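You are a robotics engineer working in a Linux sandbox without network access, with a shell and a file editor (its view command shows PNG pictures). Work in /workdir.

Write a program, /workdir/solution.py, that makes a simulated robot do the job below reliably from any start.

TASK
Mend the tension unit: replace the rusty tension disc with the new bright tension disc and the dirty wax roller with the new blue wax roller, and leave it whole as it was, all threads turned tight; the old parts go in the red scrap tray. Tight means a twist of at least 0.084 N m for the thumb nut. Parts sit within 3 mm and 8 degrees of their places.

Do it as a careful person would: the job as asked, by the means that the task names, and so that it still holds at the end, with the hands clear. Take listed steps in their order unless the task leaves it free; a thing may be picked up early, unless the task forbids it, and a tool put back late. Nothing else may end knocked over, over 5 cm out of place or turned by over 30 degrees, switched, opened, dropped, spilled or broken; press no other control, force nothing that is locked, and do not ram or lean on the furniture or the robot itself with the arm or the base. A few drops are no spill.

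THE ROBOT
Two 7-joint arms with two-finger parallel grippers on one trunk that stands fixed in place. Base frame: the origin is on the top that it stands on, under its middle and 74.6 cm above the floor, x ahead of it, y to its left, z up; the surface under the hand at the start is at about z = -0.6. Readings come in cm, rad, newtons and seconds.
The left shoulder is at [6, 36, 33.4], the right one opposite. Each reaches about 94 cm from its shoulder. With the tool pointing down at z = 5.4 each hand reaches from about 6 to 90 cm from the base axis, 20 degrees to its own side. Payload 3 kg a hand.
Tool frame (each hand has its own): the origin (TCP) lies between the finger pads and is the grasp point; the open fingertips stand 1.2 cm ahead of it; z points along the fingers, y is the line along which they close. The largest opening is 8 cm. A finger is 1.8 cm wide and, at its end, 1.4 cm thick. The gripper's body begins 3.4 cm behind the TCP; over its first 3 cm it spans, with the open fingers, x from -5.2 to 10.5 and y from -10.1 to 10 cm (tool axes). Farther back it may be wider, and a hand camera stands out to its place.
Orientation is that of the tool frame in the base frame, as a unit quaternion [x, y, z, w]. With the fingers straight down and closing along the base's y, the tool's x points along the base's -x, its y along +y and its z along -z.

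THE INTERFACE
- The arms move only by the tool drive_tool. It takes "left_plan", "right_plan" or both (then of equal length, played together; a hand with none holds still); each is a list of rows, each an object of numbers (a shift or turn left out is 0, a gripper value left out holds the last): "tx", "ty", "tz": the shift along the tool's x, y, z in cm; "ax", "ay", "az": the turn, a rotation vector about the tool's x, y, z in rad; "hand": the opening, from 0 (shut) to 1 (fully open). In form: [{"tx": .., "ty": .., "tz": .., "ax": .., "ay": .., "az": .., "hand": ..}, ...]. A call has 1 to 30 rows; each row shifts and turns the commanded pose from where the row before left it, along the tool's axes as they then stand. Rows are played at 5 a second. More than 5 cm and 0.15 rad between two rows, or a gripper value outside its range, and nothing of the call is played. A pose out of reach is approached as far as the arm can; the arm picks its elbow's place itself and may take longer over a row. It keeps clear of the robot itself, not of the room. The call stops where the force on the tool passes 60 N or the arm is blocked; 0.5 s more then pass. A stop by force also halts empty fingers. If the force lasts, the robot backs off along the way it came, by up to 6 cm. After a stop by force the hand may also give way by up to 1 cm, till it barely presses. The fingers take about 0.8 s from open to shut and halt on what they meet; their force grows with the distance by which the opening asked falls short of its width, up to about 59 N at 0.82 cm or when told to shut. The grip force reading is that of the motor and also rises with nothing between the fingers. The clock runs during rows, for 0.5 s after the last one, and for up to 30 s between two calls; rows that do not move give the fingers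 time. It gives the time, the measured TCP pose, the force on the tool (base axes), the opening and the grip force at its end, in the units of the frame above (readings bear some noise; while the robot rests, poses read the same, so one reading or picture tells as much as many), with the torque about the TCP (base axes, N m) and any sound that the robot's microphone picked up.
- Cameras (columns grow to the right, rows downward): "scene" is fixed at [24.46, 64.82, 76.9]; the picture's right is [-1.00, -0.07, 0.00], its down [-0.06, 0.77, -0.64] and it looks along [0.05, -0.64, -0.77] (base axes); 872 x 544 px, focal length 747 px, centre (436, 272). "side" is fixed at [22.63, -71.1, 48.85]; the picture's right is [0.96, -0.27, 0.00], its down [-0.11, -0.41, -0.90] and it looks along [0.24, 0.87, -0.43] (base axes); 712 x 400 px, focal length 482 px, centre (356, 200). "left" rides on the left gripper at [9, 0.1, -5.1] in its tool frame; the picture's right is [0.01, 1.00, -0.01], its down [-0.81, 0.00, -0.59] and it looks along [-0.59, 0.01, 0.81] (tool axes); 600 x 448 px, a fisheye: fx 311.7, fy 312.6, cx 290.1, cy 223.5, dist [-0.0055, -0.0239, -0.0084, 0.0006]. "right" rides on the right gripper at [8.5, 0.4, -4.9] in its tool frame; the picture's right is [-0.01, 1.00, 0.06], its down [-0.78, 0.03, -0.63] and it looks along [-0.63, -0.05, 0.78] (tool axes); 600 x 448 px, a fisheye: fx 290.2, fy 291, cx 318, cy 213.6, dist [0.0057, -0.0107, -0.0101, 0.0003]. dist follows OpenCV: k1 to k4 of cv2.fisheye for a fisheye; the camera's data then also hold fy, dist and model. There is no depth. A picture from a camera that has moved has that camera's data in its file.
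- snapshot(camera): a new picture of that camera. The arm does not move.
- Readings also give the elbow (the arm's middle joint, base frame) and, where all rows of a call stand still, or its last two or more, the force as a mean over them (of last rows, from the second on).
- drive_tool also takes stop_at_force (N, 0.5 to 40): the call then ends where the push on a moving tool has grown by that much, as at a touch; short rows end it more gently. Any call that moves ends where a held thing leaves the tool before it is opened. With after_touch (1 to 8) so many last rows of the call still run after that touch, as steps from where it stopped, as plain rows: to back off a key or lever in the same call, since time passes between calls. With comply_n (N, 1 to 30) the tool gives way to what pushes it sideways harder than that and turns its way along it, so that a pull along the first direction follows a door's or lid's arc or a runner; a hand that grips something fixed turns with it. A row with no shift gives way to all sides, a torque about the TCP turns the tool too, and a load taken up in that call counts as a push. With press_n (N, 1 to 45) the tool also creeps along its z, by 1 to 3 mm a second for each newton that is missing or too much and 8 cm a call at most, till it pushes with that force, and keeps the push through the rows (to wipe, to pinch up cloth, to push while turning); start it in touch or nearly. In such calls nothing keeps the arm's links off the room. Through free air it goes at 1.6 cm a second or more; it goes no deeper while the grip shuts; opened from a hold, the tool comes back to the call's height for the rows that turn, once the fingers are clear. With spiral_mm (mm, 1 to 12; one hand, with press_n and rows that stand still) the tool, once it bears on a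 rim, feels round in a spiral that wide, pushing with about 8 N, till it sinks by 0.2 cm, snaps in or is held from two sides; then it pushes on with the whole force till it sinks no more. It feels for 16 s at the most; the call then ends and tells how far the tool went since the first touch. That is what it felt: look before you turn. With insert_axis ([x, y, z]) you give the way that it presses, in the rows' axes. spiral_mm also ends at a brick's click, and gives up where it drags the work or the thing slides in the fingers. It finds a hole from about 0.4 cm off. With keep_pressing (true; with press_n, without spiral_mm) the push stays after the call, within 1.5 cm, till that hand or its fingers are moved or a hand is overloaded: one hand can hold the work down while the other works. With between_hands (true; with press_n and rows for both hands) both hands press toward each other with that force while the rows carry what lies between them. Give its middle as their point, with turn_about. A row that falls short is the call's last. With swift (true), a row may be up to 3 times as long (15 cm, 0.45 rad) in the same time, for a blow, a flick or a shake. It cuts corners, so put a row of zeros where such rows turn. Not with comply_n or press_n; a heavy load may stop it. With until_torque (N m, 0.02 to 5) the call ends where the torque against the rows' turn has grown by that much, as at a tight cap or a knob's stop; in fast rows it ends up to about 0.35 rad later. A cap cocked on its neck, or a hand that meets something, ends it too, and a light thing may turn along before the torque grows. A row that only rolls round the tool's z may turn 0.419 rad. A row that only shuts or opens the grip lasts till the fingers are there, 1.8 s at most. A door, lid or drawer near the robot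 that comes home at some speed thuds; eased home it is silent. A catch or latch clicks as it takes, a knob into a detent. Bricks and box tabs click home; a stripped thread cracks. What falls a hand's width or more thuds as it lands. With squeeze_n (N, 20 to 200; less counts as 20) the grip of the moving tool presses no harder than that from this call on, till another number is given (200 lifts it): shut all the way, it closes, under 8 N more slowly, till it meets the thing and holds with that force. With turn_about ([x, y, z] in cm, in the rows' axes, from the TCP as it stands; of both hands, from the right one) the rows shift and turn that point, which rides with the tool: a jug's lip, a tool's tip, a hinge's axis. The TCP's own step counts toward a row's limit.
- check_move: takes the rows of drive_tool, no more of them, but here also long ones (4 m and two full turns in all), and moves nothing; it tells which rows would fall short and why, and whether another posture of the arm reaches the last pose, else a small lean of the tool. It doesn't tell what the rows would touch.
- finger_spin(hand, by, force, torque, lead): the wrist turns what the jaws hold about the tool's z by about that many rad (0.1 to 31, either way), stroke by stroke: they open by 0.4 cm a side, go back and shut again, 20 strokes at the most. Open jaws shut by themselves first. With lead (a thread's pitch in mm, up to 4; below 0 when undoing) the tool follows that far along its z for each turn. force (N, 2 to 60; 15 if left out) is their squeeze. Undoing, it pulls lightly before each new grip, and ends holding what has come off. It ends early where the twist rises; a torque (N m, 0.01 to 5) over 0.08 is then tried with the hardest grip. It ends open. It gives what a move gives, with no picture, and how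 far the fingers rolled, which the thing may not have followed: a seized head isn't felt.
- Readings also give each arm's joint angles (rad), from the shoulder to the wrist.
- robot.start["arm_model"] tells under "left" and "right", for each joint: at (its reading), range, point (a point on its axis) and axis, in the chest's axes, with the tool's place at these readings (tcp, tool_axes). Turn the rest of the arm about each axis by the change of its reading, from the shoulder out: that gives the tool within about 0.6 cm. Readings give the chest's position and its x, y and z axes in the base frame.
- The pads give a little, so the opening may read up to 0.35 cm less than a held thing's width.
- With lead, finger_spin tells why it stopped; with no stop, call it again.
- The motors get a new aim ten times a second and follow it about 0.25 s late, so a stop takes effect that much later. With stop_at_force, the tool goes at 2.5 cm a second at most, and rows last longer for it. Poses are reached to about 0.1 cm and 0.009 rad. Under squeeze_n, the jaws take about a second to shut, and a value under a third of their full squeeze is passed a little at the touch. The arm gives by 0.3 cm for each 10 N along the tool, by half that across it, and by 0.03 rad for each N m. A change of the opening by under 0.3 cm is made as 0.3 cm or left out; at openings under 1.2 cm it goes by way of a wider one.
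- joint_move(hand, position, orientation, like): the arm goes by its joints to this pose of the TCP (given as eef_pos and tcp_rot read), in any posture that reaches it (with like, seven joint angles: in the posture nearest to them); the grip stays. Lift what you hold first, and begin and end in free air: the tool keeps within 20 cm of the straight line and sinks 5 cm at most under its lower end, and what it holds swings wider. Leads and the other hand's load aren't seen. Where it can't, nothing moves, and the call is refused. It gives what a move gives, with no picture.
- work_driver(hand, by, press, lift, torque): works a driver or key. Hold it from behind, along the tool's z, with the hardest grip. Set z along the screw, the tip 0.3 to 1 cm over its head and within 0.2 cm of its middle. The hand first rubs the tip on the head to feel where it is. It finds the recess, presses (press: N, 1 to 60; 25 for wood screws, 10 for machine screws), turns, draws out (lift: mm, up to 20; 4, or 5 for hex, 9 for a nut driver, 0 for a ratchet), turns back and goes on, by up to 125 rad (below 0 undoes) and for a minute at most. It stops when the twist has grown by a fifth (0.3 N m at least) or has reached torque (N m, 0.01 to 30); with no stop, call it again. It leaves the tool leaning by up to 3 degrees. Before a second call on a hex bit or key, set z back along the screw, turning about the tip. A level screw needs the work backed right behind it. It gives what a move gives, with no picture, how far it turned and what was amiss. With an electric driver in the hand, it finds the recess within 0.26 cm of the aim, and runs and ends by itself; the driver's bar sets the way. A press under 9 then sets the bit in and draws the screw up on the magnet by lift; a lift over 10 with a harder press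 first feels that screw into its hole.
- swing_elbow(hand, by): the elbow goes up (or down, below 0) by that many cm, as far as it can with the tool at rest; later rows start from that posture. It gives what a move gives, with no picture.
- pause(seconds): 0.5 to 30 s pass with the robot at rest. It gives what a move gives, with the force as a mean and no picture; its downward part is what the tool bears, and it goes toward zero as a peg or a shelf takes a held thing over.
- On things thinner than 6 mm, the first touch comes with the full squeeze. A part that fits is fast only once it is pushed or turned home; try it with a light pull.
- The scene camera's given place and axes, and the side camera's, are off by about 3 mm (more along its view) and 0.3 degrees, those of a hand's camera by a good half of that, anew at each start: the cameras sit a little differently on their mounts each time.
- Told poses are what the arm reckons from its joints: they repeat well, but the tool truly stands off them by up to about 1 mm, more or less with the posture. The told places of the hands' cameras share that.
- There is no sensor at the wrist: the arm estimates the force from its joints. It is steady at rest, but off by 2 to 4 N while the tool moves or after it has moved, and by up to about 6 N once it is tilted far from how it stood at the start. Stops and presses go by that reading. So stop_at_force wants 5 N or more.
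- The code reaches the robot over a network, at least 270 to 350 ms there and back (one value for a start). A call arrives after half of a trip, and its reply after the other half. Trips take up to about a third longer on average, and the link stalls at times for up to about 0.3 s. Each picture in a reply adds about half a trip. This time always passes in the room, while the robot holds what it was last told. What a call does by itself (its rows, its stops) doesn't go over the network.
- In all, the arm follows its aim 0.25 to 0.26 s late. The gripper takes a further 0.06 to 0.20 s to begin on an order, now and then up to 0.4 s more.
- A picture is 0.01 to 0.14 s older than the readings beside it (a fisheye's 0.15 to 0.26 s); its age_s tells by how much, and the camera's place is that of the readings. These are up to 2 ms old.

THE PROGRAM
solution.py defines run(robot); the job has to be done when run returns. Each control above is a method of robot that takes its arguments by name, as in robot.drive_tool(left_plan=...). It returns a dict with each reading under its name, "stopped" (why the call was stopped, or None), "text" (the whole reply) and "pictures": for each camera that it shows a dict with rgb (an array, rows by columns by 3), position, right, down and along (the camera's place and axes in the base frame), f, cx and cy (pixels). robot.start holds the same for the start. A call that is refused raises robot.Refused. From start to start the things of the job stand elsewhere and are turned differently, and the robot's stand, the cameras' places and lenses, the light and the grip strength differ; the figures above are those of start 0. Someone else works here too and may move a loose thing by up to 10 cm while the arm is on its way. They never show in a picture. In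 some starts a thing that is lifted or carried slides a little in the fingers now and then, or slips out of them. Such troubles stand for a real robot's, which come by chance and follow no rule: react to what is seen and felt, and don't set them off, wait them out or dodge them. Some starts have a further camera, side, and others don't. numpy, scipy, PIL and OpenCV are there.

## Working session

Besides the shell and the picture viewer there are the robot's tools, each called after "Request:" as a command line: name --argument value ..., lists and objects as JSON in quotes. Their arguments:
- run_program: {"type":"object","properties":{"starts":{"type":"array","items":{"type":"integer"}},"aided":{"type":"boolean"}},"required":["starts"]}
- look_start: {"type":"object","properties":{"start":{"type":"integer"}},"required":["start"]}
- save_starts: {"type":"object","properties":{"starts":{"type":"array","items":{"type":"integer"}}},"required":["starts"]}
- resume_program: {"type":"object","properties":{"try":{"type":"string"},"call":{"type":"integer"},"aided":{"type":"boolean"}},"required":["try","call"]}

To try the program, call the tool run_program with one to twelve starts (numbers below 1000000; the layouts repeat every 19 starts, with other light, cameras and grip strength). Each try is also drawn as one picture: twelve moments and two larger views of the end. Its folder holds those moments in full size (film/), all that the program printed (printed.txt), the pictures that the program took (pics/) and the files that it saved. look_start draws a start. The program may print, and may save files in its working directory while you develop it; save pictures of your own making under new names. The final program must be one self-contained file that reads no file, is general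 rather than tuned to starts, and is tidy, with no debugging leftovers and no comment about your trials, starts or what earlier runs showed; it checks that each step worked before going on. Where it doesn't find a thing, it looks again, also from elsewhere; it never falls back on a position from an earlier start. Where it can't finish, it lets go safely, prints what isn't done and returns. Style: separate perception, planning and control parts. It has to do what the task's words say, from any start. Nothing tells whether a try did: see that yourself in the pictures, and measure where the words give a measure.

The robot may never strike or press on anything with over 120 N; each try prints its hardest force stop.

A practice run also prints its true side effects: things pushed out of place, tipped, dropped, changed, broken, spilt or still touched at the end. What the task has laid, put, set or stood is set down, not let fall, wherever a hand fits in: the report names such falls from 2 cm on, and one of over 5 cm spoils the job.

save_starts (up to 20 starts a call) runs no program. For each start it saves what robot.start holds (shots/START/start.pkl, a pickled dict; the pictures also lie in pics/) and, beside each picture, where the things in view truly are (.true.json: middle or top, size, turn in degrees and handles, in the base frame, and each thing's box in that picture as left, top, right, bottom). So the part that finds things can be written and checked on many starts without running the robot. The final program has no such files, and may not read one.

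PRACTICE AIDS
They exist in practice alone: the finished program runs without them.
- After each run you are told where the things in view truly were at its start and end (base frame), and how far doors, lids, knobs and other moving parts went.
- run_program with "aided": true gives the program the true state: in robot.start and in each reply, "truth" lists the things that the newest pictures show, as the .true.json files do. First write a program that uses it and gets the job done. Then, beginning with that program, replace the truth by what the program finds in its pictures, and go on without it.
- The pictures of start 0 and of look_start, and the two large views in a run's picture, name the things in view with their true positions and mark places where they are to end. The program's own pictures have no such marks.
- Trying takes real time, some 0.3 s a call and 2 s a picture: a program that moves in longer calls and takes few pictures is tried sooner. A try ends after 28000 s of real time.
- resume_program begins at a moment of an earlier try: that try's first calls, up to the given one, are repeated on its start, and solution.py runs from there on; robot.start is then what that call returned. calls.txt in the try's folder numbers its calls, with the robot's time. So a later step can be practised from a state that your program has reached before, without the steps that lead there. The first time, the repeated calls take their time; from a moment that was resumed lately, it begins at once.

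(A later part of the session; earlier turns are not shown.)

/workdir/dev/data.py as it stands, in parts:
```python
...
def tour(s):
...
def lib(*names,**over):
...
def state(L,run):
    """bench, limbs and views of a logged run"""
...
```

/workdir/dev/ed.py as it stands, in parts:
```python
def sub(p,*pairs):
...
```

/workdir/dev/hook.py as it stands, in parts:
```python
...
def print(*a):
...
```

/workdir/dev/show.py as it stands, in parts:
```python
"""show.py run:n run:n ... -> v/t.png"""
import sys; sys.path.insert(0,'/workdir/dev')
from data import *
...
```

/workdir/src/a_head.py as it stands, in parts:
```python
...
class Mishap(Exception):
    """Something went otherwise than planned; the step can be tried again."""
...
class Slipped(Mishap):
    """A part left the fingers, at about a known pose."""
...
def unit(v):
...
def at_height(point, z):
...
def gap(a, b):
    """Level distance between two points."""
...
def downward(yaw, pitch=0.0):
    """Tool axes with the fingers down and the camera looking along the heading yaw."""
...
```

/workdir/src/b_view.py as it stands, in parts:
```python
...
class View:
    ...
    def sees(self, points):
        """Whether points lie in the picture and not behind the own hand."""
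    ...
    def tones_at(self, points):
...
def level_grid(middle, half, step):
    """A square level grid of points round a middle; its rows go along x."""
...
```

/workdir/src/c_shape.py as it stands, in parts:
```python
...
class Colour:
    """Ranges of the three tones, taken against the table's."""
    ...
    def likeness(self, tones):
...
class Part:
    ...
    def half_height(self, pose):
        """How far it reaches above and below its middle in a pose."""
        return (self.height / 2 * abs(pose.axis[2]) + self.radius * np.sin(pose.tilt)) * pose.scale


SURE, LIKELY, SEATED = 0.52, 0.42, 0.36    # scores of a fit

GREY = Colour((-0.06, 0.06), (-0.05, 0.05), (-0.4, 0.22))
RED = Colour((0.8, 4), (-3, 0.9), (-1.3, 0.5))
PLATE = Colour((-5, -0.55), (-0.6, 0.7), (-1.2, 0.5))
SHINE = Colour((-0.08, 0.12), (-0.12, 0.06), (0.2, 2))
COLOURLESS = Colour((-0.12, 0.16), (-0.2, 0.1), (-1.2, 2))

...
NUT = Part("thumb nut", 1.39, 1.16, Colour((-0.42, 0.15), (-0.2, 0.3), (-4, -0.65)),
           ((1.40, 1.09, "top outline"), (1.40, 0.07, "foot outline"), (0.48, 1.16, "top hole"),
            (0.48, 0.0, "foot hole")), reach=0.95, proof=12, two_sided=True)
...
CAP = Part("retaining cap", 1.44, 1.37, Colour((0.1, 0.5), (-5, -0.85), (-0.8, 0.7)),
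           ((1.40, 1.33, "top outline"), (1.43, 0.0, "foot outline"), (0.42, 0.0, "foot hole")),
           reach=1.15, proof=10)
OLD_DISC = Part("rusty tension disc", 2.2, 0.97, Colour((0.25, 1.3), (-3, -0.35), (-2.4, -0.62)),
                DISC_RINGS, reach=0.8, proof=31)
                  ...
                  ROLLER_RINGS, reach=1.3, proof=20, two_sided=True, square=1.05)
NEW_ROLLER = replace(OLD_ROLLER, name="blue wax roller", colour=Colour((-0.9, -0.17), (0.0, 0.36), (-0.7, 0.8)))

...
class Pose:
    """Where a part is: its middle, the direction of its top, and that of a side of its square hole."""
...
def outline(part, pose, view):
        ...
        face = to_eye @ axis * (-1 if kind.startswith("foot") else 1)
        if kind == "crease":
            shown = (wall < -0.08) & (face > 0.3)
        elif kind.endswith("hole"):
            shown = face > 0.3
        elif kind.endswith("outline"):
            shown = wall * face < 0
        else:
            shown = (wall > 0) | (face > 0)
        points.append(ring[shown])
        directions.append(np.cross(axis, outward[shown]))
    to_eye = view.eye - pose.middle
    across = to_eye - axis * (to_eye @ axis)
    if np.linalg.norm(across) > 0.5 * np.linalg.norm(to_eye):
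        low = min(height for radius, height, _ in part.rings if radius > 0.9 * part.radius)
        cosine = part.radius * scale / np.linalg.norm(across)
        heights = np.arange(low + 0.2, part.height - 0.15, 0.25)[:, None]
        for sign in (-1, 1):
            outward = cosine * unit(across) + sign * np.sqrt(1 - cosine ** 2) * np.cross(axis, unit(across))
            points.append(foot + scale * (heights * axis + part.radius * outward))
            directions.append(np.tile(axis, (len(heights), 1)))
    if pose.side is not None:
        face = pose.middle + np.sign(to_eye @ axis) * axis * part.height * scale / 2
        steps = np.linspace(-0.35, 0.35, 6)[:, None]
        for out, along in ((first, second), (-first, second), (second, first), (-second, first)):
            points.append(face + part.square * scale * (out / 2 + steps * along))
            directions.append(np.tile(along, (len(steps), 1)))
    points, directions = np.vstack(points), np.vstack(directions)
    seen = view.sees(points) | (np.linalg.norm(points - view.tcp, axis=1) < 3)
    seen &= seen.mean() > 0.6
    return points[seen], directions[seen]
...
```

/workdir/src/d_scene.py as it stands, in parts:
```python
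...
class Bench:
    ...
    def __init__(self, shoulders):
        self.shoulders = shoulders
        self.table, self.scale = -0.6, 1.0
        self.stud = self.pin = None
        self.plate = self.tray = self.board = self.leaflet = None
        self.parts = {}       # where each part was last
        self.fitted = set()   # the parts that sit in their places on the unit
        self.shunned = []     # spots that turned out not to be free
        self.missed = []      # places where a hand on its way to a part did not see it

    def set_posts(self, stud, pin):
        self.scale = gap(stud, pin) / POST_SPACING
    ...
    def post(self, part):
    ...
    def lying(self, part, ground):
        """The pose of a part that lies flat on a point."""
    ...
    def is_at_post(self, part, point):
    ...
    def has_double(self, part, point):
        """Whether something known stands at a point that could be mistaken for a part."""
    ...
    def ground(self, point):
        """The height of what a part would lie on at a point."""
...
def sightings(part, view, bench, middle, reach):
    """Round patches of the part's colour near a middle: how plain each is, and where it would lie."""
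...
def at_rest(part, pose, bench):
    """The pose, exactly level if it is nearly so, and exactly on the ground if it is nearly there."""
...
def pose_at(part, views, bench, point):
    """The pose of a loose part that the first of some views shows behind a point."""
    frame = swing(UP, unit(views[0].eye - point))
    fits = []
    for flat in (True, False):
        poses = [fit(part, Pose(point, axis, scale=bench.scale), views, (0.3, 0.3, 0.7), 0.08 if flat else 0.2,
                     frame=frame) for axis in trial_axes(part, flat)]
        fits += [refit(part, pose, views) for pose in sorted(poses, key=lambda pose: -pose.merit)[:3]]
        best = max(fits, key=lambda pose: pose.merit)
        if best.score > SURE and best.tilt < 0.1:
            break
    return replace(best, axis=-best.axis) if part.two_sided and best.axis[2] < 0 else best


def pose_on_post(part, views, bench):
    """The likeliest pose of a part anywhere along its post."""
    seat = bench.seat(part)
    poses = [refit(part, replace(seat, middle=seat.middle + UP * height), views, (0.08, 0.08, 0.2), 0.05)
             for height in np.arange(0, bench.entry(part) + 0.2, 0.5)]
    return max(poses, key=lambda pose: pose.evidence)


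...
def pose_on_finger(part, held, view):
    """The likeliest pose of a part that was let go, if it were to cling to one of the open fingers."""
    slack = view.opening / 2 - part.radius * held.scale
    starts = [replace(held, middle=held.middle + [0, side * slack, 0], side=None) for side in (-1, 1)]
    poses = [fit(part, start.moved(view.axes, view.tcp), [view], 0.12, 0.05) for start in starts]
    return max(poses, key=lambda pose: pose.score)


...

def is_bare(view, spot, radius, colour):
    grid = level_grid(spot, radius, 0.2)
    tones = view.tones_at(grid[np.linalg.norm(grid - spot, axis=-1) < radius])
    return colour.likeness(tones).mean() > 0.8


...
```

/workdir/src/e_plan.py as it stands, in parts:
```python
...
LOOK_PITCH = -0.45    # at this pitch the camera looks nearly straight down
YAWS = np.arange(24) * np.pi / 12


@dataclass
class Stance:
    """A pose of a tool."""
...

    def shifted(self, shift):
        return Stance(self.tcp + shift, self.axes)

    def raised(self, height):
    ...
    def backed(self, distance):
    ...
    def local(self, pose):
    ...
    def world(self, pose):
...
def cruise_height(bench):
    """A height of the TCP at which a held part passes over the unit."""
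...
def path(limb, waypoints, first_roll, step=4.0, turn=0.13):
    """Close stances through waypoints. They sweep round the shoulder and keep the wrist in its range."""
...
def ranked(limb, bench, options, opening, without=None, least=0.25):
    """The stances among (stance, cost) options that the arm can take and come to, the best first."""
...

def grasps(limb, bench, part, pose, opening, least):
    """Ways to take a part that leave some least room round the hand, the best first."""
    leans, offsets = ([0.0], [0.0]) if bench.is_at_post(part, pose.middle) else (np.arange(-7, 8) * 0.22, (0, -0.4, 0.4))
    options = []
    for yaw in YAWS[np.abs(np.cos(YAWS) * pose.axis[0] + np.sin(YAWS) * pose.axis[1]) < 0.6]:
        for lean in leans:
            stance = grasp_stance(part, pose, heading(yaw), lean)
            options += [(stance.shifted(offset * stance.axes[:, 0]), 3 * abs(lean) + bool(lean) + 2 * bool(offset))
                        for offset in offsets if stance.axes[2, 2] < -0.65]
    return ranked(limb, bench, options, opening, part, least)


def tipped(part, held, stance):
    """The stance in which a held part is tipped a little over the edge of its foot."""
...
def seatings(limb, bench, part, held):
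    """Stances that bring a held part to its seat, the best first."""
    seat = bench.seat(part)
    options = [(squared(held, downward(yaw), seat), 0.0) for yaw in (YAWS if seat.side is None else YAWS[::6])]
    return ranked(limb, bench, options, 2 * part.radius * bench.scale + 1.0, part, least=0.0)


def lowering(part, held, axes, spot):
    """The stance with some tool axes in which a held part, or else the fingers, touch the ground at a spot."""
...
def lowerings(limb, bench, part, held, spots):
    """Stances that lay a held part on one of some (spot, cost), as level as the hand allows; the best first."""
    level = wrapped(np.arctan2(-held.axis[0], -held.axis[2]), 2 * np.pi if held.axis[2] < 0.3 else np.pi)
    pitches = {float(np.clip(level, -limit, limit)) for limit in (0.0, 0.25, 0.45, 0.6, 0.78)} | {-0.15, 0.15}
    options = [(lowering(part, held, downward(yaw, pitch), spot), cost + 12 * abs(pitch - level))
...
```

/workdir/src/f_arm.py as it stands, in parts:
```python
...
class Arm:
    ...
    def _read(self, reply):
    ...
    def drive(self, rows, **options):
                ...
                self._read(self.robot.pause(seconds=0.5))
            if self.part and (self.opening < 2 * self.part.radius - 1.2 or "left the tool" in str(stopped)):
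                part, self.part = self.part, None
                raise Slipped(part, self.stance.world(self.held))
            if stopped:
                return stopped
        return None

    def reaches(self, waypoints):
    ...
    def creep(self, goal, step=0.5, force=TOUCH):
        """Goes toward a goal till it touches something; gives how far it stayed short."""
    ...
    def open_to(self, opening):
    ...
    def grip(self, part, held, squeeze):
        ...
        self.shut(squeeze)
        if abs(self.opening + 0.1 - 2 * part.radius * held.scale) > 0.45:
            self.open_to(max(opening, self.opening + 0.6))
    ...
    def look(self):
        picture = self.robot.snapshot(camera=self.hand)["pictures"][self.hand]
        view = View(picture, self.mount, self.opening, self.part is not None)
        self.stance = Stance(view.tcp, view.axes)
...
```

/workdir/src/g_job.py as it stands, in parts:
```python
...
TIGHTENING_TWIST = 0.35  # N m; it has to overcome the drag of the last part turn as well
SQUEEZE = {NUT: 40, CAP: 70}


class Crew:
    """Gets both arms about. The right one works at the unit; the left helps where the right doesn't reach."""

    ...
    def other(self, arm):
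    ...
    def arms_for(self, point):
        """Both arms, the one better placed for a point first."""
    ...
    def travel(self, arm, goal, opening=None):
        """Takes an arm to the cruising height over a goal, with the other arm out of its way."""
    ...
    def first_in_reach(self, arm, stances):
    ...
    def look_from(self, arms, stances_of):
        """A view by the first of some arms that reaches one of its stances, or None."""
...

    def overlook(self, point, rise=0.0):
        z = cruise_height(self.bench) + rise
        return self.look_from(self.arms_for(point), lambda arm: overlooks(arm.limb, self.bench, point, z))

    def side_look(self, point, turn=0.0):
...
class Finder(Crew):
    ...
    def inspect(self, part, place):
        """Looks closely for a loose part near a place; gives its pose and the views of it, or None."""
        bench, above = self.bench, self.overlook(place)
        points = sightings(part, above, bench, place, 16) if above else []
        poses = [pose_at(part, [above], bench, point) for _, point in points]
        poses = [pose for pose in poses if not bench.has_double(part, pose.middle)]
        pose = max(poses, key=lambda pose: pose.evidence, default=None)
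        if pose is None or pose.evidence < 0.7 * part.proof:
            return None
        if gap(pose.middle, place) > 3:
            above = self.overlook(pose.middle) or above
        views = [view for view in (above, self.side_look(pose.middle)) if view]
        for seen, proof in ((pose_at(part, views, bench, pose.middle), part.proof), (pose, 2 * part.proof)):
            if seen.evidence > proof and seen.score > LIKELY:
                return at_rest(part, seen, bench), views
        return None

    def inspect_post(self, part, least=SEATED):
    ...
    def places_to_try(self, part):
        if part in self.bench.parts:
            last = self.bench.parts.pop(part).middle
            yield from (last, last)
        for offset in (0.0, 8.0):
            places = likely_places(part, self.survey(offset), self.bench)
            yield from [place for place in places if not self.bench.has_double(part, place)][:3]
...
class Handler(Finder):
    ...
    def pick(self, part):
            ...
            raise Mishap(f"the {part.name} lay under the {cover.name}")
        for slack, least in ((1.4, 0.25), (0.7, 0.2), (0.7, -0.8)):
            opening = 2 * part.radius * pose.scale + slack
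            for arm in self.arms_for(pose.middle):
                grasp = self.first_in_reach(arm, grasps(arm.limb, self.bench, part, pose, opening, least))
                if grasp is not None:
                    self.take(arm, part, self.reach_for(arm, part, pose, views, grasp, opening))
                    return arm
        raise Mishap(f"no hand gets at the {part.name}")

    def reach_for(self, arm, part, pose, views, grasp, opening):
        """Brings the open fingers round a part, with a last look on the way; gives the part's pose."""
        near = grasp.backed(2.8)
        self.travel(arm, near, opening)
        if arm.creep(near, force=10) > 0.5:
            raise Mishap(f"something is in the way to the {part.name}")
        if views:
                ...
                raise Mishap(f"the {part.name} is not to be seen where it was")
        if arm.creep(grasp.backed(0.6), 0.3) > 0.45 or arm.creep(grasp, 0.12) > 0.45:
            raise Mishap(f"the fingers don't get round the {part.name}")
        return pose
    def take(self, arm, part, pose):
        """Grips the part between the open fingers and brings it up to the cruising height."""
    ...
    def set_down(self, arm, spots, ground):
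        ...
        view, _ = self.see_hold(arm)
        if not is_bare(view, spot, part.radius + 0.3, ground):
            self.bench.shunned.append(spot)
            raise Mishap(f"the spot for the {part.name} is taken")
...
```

View /workdir/v/t.png

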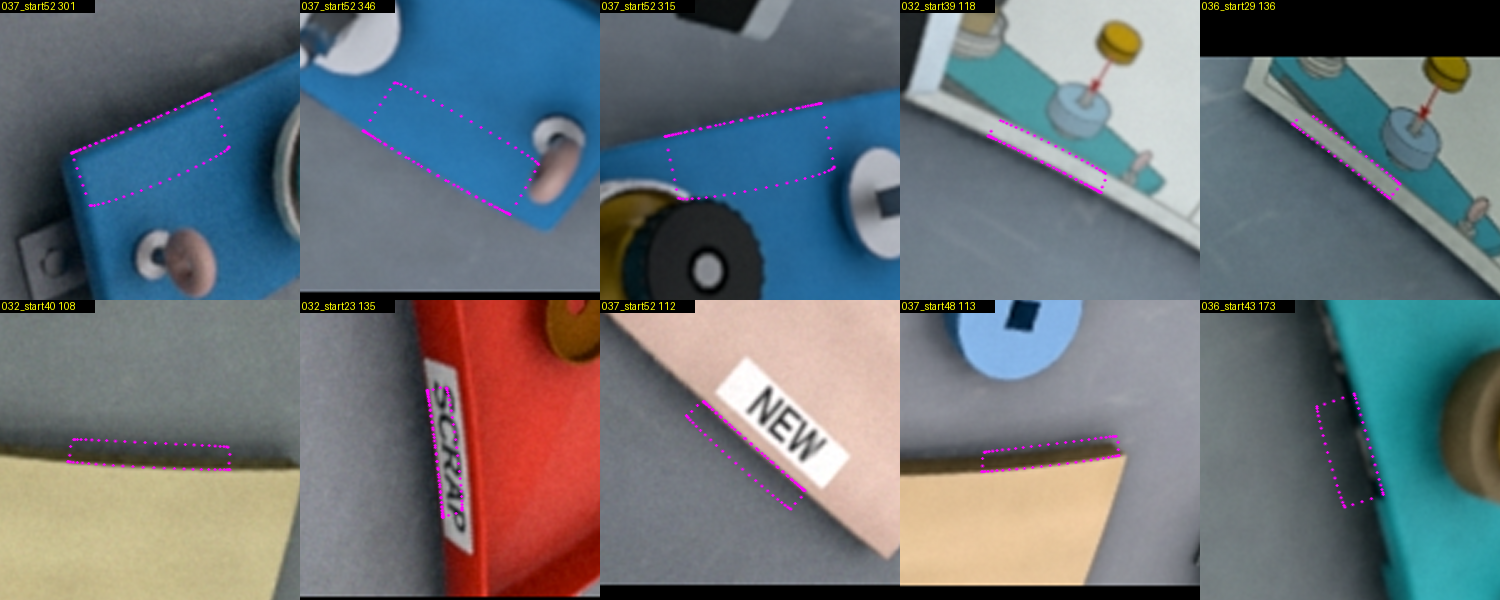

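```bash
cd /workdir && python - <<'E'
import sys; sys.path.insert(0,'/workdir/dev')
from data import *
d=tour(0); print(list(d['log'][0]['read'].keys()))
E
grep -n "read" dev/*tour*.py | head -5
cat > /tmp/e.py <<'E'
import sys; sys.path.insert(0,'/workdir/dev')
from ed import sub
sub('src/c_shape.py',
('''        return (self.height / 2 * abs(pose.axis[2]) + self.radius * np.sin(pose.tilt)) * pose.scale
''','''        return (self.height / 2 * abs(pose.axis[2]) + self.radius * np.sin(pose.tilt)) * pose.scale

    def width(self, held):
        """How far it keeps the fingers apart, in a pose in the tool's frame."""
        return (self.height if is_held_by_faces(held) else 2 * self.radius) * held.scale


def is_held_by_faces(held):
    return abs(held.axis[1]) > 0.7
'''),
('PLATE = Colour((-5, -0.55)','PLATE = Colour((-5, -0.5)'),
('Colour((0.25, 1.3), (-3, -0.35), (-2.4, -0.62))','Colour((0.25, 1.0), (-4, -0.35), (-2.4, -0.62))'),
('Colour((-0.9, -0.17), (0.0, 0.36)','Colour((-0.6, -0.17), (0.0, 0.36)'),
('shown = (wall > 0) | (face > 0)','shown = (wall > 0) | (face > 0.15)'),
('''    if pose.side is not None:
        face = pose.middle''','''    if pose.side is not None and abs(unit(to_eye) @ axis) > 0.3:
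        face = pose.middle'''))
sub('src/d_scene.py',
('''        self.parts = {}       # where each part was last
''','''        self.parts = {}       # the poses of the parts that lie or sit somewhere
        self.last_place = {}  # where each part was before it was last looked for
'''),
('''did not see it
''','''did not see it
        self.barred = []      # grasps on the way to which the hand met something
'''),
('best.score > SURE and best.tilt < 0.1','best.score > SURE and np.sin(best.tilt) < 0.1'),
('''def is_bare(view, spot, radius, colour):
    grid = level_grid(spot, radius, 0.2)
    tones = view.tones_at(grid[np.linalg.norm(grid - spot, axis=-1) < radius])
    return colour.likeness(tones).mean() > 0.8
''','''def footprint(part, spot):
    """Points of the ground that a part would cover at a spot."""
    grid = level_grid(spot, part.radius + 0.3, 0.2)
    return grid[np.linalg.norm(grid - spot, axis=-1) < part.radius + 0.3]


def is_bare(view, points, colour):
    seen = points[view.sees(points)]
    return len(seen) > 0.6 * len(points) and colour.likeness(view.tones_at(seen)).mean() > 0.8
'''))
sub('src/e_plan.py',
('''def grasps(limb, bench, part, pose, opening, least):
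    """Ways to take a part that leave some least room round the hand, the best first."""
    leans, offsets = ([0.0], [0.0]) if bench.is_at_post(part, pose.middle) else (np.arange(-7, 8) * 0.22, (0, -0.4, 0.4))
    options = []
''','''def rim_grasps(bench, part, pose):
    """Ways to take a part across its rim, with their costs."""
    leans, offsets = ([0.0], [0.0]) if bench.is_at_post(part, pose.middle) else (LEANS, (0, -0.4, 0.4))
    options = []
'''),
('''    return ranked(limb, bench, options, opening, part, least)


def tipped''','''    return options


def face_grasps(bench, part, pose):
    """Ways to take a loose part that lies on its side by its two faces, with their costs."""
    if abs(pose.axis[2]) > 0.3 or bench.is_at_post(part, pose.middle):
        return []
    yaw = np.arctan2(pose.axis[0], -pose.axis[1])
    return [(Stance(pose.middle, downward(yaw + turn, lean)).backed(0.9), 3 * abs(lean))
            for turn in (0, np.pi) for lean in LEANS[np.abs(LEANS) < 0.7]]


def grasps(limb, bench, part, pose, ways, slack, least):
    """Those of some ways to take a part that haven't failed and leave some least room round the hand, best first."""
    options = [(stance, cost) for stance, cost in ways(bench, part, pose)
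               if not any(stance.is_like(other) for other in bench.barred)]
    return options and ranked(limb, bench, options, part.width(options[0][0].local(pose)) + slack, part, least)


def tipped'''),
('''YAWS = np.arange(24) * np.pi / 12
''','''YAWS = np.arange(24) * np.pi / 12
LEANS = np.arange(-7, 8) * 0.22
'''),
('''    def shifted(self, shift):
        return Stance(self.tcp + shift, self.axes)
''','''    def is_like(self, other):
        """Whether the fingers close in about the same place and along about the same line in another stance."""
        return gap(self.tcp, other.tcp) < 1.5 and abs(self.axes[:, 1] @ other.axes[:, 1]) > np.cos(0.35)

    def shifted(self, shift):
        return Stance(self.tcp + shift, self.axes)
'''),
('''    return ranked(limb, bench, options, 2 * part.radius * bench.scale + 1.0, part, least=0.0)


def lowering(''','''    return ranked(limb, bench, options, part.width(held) + 1.0, part, least=0.0)


def lowering('''),
('''    pitches = {float''','''    level = 0.0 if is_held_by_faces(held) else level
    pitches = {float'''),
('''    return ranked(limb, bench, options, 2 * part.radius * bench.scale + 1.0, part, least=0.0)''',
 '''    return ranked(limb, bench, options, part.width(held) + 1.0, part, least=0.0)'''))
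sub('src/d_scene.py',('slack = view.opening / 2 - part.radius * held.scale','slack = (view.opening - part.width(held)) / 2'))
sub('src/f_arm.py',
('''            if self.part and (self.opening < 2 * self.part.radius - 1.2 or "left the tool" in str(stopped)):
                part, self.part = self.part, None
                raise Slipped(part, self.stance.world(self.held))
            if stopped:
                return stopped
        return None
''','''            self._check_hold(stopped)
            if stopped:
                return stopped
        return None

    def _check_hold(self, stopped=None):
        """If the part has left the fingers, opens them again, as they may have shut on a post."""
        if self.part and (self.opening < 0.7 * self.part.width(self.held) or "left the tool" in str(stopped)):
            slip = Slipped(self.part, self.stance.world(self.held))
            self.open_to(self.part.width(self.held) + 1.1)
            raise slip
'''),
('''        if abs(self.opening + 0.1 - 2 * part.radius * held.scale) > 0.45:''','''        if abs(self.opening + 0.1 - part.width(held)) > 0.45:'''),
('''        picture = self.robot.snapshot(camera=self.hand)["pictures"][self.hand]
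''','''        picture = self._read(self.robot.snapshot(camera=self.hand))["pictures"][self.hand]
        self._check_hold()
'''))
sub('src/g_job.py',
('''        bench, above = self.bench, self.overlook(place)
        points = sightings(part, above, bench, place, 16) if above else []
        poses = [pose_at(part, [above], bench, point) for _, point in points]
        poses = [pose for pose in poses if not bench.has_double(part, pose.middle)]
        pose = max(poses, key=lambda pose: pose.evidence, default=None)
        if pose is None or pose.evidence < 0.7 * part.proof:
            return None
        if gap(pose.middle, place) > 3:
            above = self.overlook(pose.middle) or above
        views = [view for view in (above, self.side_look(pose.middle)) if view]
        for seen, proof in ((pose_at(part, views, bench, pose.middle), part.proof), (pose, 2 * part.proof)):
            if seen.evidence > proof and seen.score > LIKELY:
                return at_rest(part, seen, bench), views
        return None
''','''        bench, first = self.bench, self.overlook(place)
        for pose in candidates(part, first, bench, place)[:2] if first else []:
            above = self.overlook(pose.middle) if gap(pose.middle, place) > 3 else first
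            views = [view for view in (above or first, self.side_look(pose.middle)) if view]
            seen = pose_at(part, views, bench, pose.middle)
            if seen.evidence > part.proof and seen.score > LIKELY:
                return at_rest(part, seen, bench), views
            if pose.evidence > 2 * part.proof and np.sin(pose.tilt) < 0.3:    # plain from above, hidden from the side
                return at_rest(part, pose, bench), views[:1]
        return None
'''),
('''        if part in self.bench.parts:
            last = self.bench.parts.pop(part).middle
            yield from (last, last)
''','''        if part in self.bench.parts:
            self.bench.last_place[part] = self.bench.parts.pop(part).middle
        if part in self.bench.last_place:
            yield from [self.bench.last_place[part]] * 2
'''),
('''        for slack, least in ((1.4, 0.25), (0.7, 0.2), (0.7, -0.8)):
            opening = 2 * part.radius * pose.scale + slack
            for arm in self.arms_for(pose.middle):
                grasp = self.first_in_reach(arm, grasps(arm.limb, self.bench, part, pose, opening, least))
                if grasp is not None:
                    self.take(arm, part, self.reach_for(arm, part, pose, views, grasp, opening))
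''','''        for ways, slack, least in GRASP_CHOICES:
            for arm in self.arms_for(pose.middle):
                grasp = self.first_in_reach(arm, grasps(arm.limb, self.bench, part, pose, ways, slack, least))
                if grasp is not None:
                    self.take(arm, part, self.reach_for(arm, part, pose, views, grasp, slack))
'''),
('''SQUEEZE = {NUT: 40, CAP: 70}
''','''SQUEEZE = {NUT: 40, CAP: 70}
# In the order of choice: the kind of grasp, the slack between the open fingers, and the least room round the hand.
GRASP_CHOICES = ((rim_grasps, 1.4, 0.25), (rim_grasps, 0.7, 0.2), (face_grasps, 1.0, 0.0), (rim_grasps, 0.7, -0.8),
                 (face_grasps, 0.7, -0.8))
'''),
('''    def reach_for(self, arm, part, pose, views, grasp, opening):''','''    def reach_for(self, arm, part, pose, views, grasp, slack):'''),
('''        self.travel(arm, near, opening)
        if arm.creep(near, force=10) > 0.5:
            raise''','''        self.travel(arm, near, part.width(grasp.local(pose)) + slack)
        if arm.creep(near, 0.4, 10) > 0.5:
            self.bench.barred.append(grasp)
            raise'''),
('''        if arm.creep(grasp.backed(0.6), 0.3) > 0.45 or arm.creep(grasp, 0.12) > 0.45:
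''','''        if arm.creep(grasp, 0.12) > 0.45:
            self.bench.barred.append(grasp)
'''),
('''        raise Mishap(f"no hand gets at the {part.name}")''','''        self.bench.barred.clear()
        raise Mishap(f"no hand gets at the {part.name}")'''),
('''        if not is_bare(view, spot, part.radius + 0.3, ground):
''','''        if view.sees(footprint(part, spot)).mean() < 0.7:
            view = self.overlook(spot, arms=[arm]) or view
            self.travel(arm, stance)
        if not is_bare(view, footprint(part, spot), ground):
'''),
('''    def overlook(self, point, rise=0.0):
        z = cruise_height(self.bench) + rise
        return self.look_from(self.arms_for(point), lambda''','''    def overlook(self, point, rise=0.0, arms=None):
        z = cruise_height(self.bench) + rise
        return self.look_from(arms or self.arms_for(point), lambda'''))
sub('src/d_scene.py',
('''def pose_on_post(''','''def candidates(part, view, bench, place):
    """Poses in which a view may show a loose part near a place, the likeliest first; parts seldom stand on edge."""
    points = [point for _, point in sightings(part, view, bench, place, 16)]
    if all(gap(point, place) > 1 for point in points):
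        points.append(bench.lying(part, at_height(place, bench.ground(place))).middle)
    poses = [pose_at(part, [view], bench, point) for point in points]
    poses = [pose for pose in poses if pose.evidence > 0.7 * part.proof and not bench.has_double(part, pose.middle)]
    return sorted(poses, key=lambda pose: pose.evidence * (0.4 * np.sin(pose.tilt) - 1))


def pose_on_post('''))
E
python /tmp/e.py && sh dev/build.sh; grep -n "def sub" -A12 dev/ed.py
```

```text
['left_eef_pos', 'left_tcp_rot', 'left_wrist_force', 'left_ft_torque', 'left_gripper_width', 'left_grasp_force', 'left_joint angles', 'left_elbow']
1900 solution.py
1:def sub(p,*pairs):
2-    p='/workdir/'+p; s=open(p).read()
3-    for a,b in pairs:
4-        assert s.count(a)==1,(p,a,s.count(a))
5-        s=s.replace(a,b)
6-    open(p,'w').write(s)grep: dev/*tour*.py: No such file or directory
```

```bash
cd /workdir && ls runs/010_start0/ dev/; grep -n "snapshot" -B2 -A3 dev/x_*.py dev/*.py 2>/dev/null | grep -n "read" | head -5; cat > /tmp/t3.py <<'E'
import sys,re; sys.path.insert(0,'/workdir/dev')
from data import *
L=lib(); np.set_printoptions(precision=2,suppress=True,linewidth=200)
for run,n,part,pl in [('037_start51',358,L.OLD_DISC,[38,-8,0]),('037_start52',301,L.NEW_ROLLER,[40,35.8,0]),('037_start52',346,L.NEW_ROLLER,[44,9,0]),('032_start39',118,L.NEW_DISC,None),('037_start53',74,L.WEIGHT,[18,-1,12]),('036_start47',137,L.NEW_DISC,None)]:
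    b,limbs,V=state(L,run); b.parts={}
    t=V[n].rec['truth'].get(part.name); print(run,n,t and (t['centre'],t['tilt']))
    for p in L.candidates(part,V[n],b,np.array(pl or t['centre'],float)): print('   ',p.middle,p.axis,round(p.score,2),round(p.evidence))
b,limbs,V=state(L,'037_start53'); p=L.Pose(np.array([26.47,-8.15,1.28]),L.unit(np.array([.36,.93,.02])),scale=b.scale)
for w,s,l in L.GRASP_CHOICES:
    G=L.grasps(limbs['right'],b,L.WEIGHT,p,w,s,l); print(w.__name__,len(G),G and (G[0].tcp,G[0].axes[:,2],G[0].yaw,G[0].local(p).axis))
E
python /tmp/t3.py
```

```text
dev/:
base.py
brief.sh
build.sh
cam.py
data.py
ed.py
hook.py
log.sh
mont.py
scales.pkl
show.py
show.sh
sum.py
t1.py
t_cand.py
t_cand2.py
t_col.py
t_dot.py
t_fit.py
t_hand.py
t_inhand.py
t_inhand2.py
t_map.py
t_prof.py
t_scene.py
t_sink.py
t_top.py
t_unit.py
x_elbow.py
x_flip.py
x_reach.py

runs/010_start0/:
calls.txt
film
film.png
pics
printed.txt
solution.py
tour.pkl
037_start51 358 ([38.1, -12.9, 0.5], 0)
    [ 38.03 -12.95   0.57] [ 0.17 -0.03  0.98] 0.66 80
037_start52 301 ([40.0, 35.8, 0.6], 0)
    [39.95 35.93  0.59] [-0.    0.05  1.  ] 0.75 42
037_start52 346 ([44.1, 9.1, 0.6], 0)
    [44.08  9.15  0.63] [-0.03 -0.04  1.  ] 0.77 43
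032_start39 118 ([40.4, 47.7, 1.6], 0)
    [40.17 47.66  1.44] [-0.09 -0.22  0.97] 0.67 82
    [37.   48.39  1.41] [-0.8   0.21  0.57] 0.32 22
037_start53 74 ([26.3, -8.2, 1.2], 90)
    [26.65 -8.37  0.69] [-0.36 -0.93  0.02] 0.75 28
036_start47 137 ([50.0, 9.5, 0.1], 180)
    [49.94  9.8  -0.33] [ 0.02 -0.04 -1.  ] 0.72 54
rim_grasps 0 []
rim_grasps 0 []
face_grasps 6 (array([26.47, -8.15,  2.18]), array([ 0.,  0., -1.]), -0.3693336576736252, array([-0.  ,  1.  , -0.02]))
rim_grasps 55 (array([26.75, -7.46,  2.22]), array([-0.23, -0.58, -0.78]), 1.2068628121858724, array([-0.77,  0.  , -0.64]))
face_grasps 12 (array([26.47, -8.15,  2.18]), array([ 0.,  0., -1.]), -0.3693336576736252, array([-0.  ,  1.  , -0.02]))
```

```bash
cd /workdir && grep -n "snapshot" -A3 runs/010_start0/solution.py | head; cat dev/x_flip.py | head -40; grep -m2 snapshot runs/037_start53/calls.txt
```

```text
51:        rep=s.call('snapshot',camera=c); print('#',s.n,'snap',c); return rep['pictures'][c]
52-    def fine(s,h,p,R,**kw):
53-        s.move(h,p,R,**kw)
54-        return s.move(h,p,R,tail=1)
_JOINTS=True
def _experiment(job):
    job.attempt(job.map_bench); job.attempt(job.measure_unit)
    def flip(part):
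        arm=job.pick(part); job.hand_over(arm); job.lay_aside(job.other(arm))
    def side(part):
        arm=job.worker; pose,views=job.locate(part); op=2*part.radius+1.4
        g=job.first_in_reach(arm,ranked(arm.limb,job.bench,[(grasp_stance(part,pose,heading(y),.75).raised(0.1),0) for y in YAWS],op,part,0.0))
        job.take(arm,part,job.reach_for(arm,part,pose,views,g,op)); job.see_hold(arm)
        level=np.arctan2(-arm.held.axis[0],-arm.held.axis[2])
        st=job.first_in_reach(arm,ranked(arm.limb,job.bench,[(lowering(part,arm.held,downward(y,-np.sign(level)*0.72),s).raised(h),c+h) for s,c in free_spots(job.bench,part,[arm.limb]) for y in YAWS for h in (0,.5,1,1.5,2,2.5)],op,part,0.0))
        job.travel(arm,st); arm.creep(st,0.3); job.let_go(arm)
    for step in ((flip,NEW_DISC),(job.fetch,NEW_DISC),(job.remove,NEW_DISC),(flip,CAP),(job.install_cap,),(job.remove,NEW_ROLLER),(side,NEW_ROLLER),(job.remove,NEW_ROLLER),(job.remove,CAP),(side,CAP),(job.install_cap,)):
        try: print('Trying step',step[0].__name__); job.attempt(*step,tries=3)
        except Exception as e:
            _log('Error',_tb.format_exc()[-300:] if not isinstance(e,Failed) else e); return
4 9.1 s snapshot
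6 12.2 s snapshot
```

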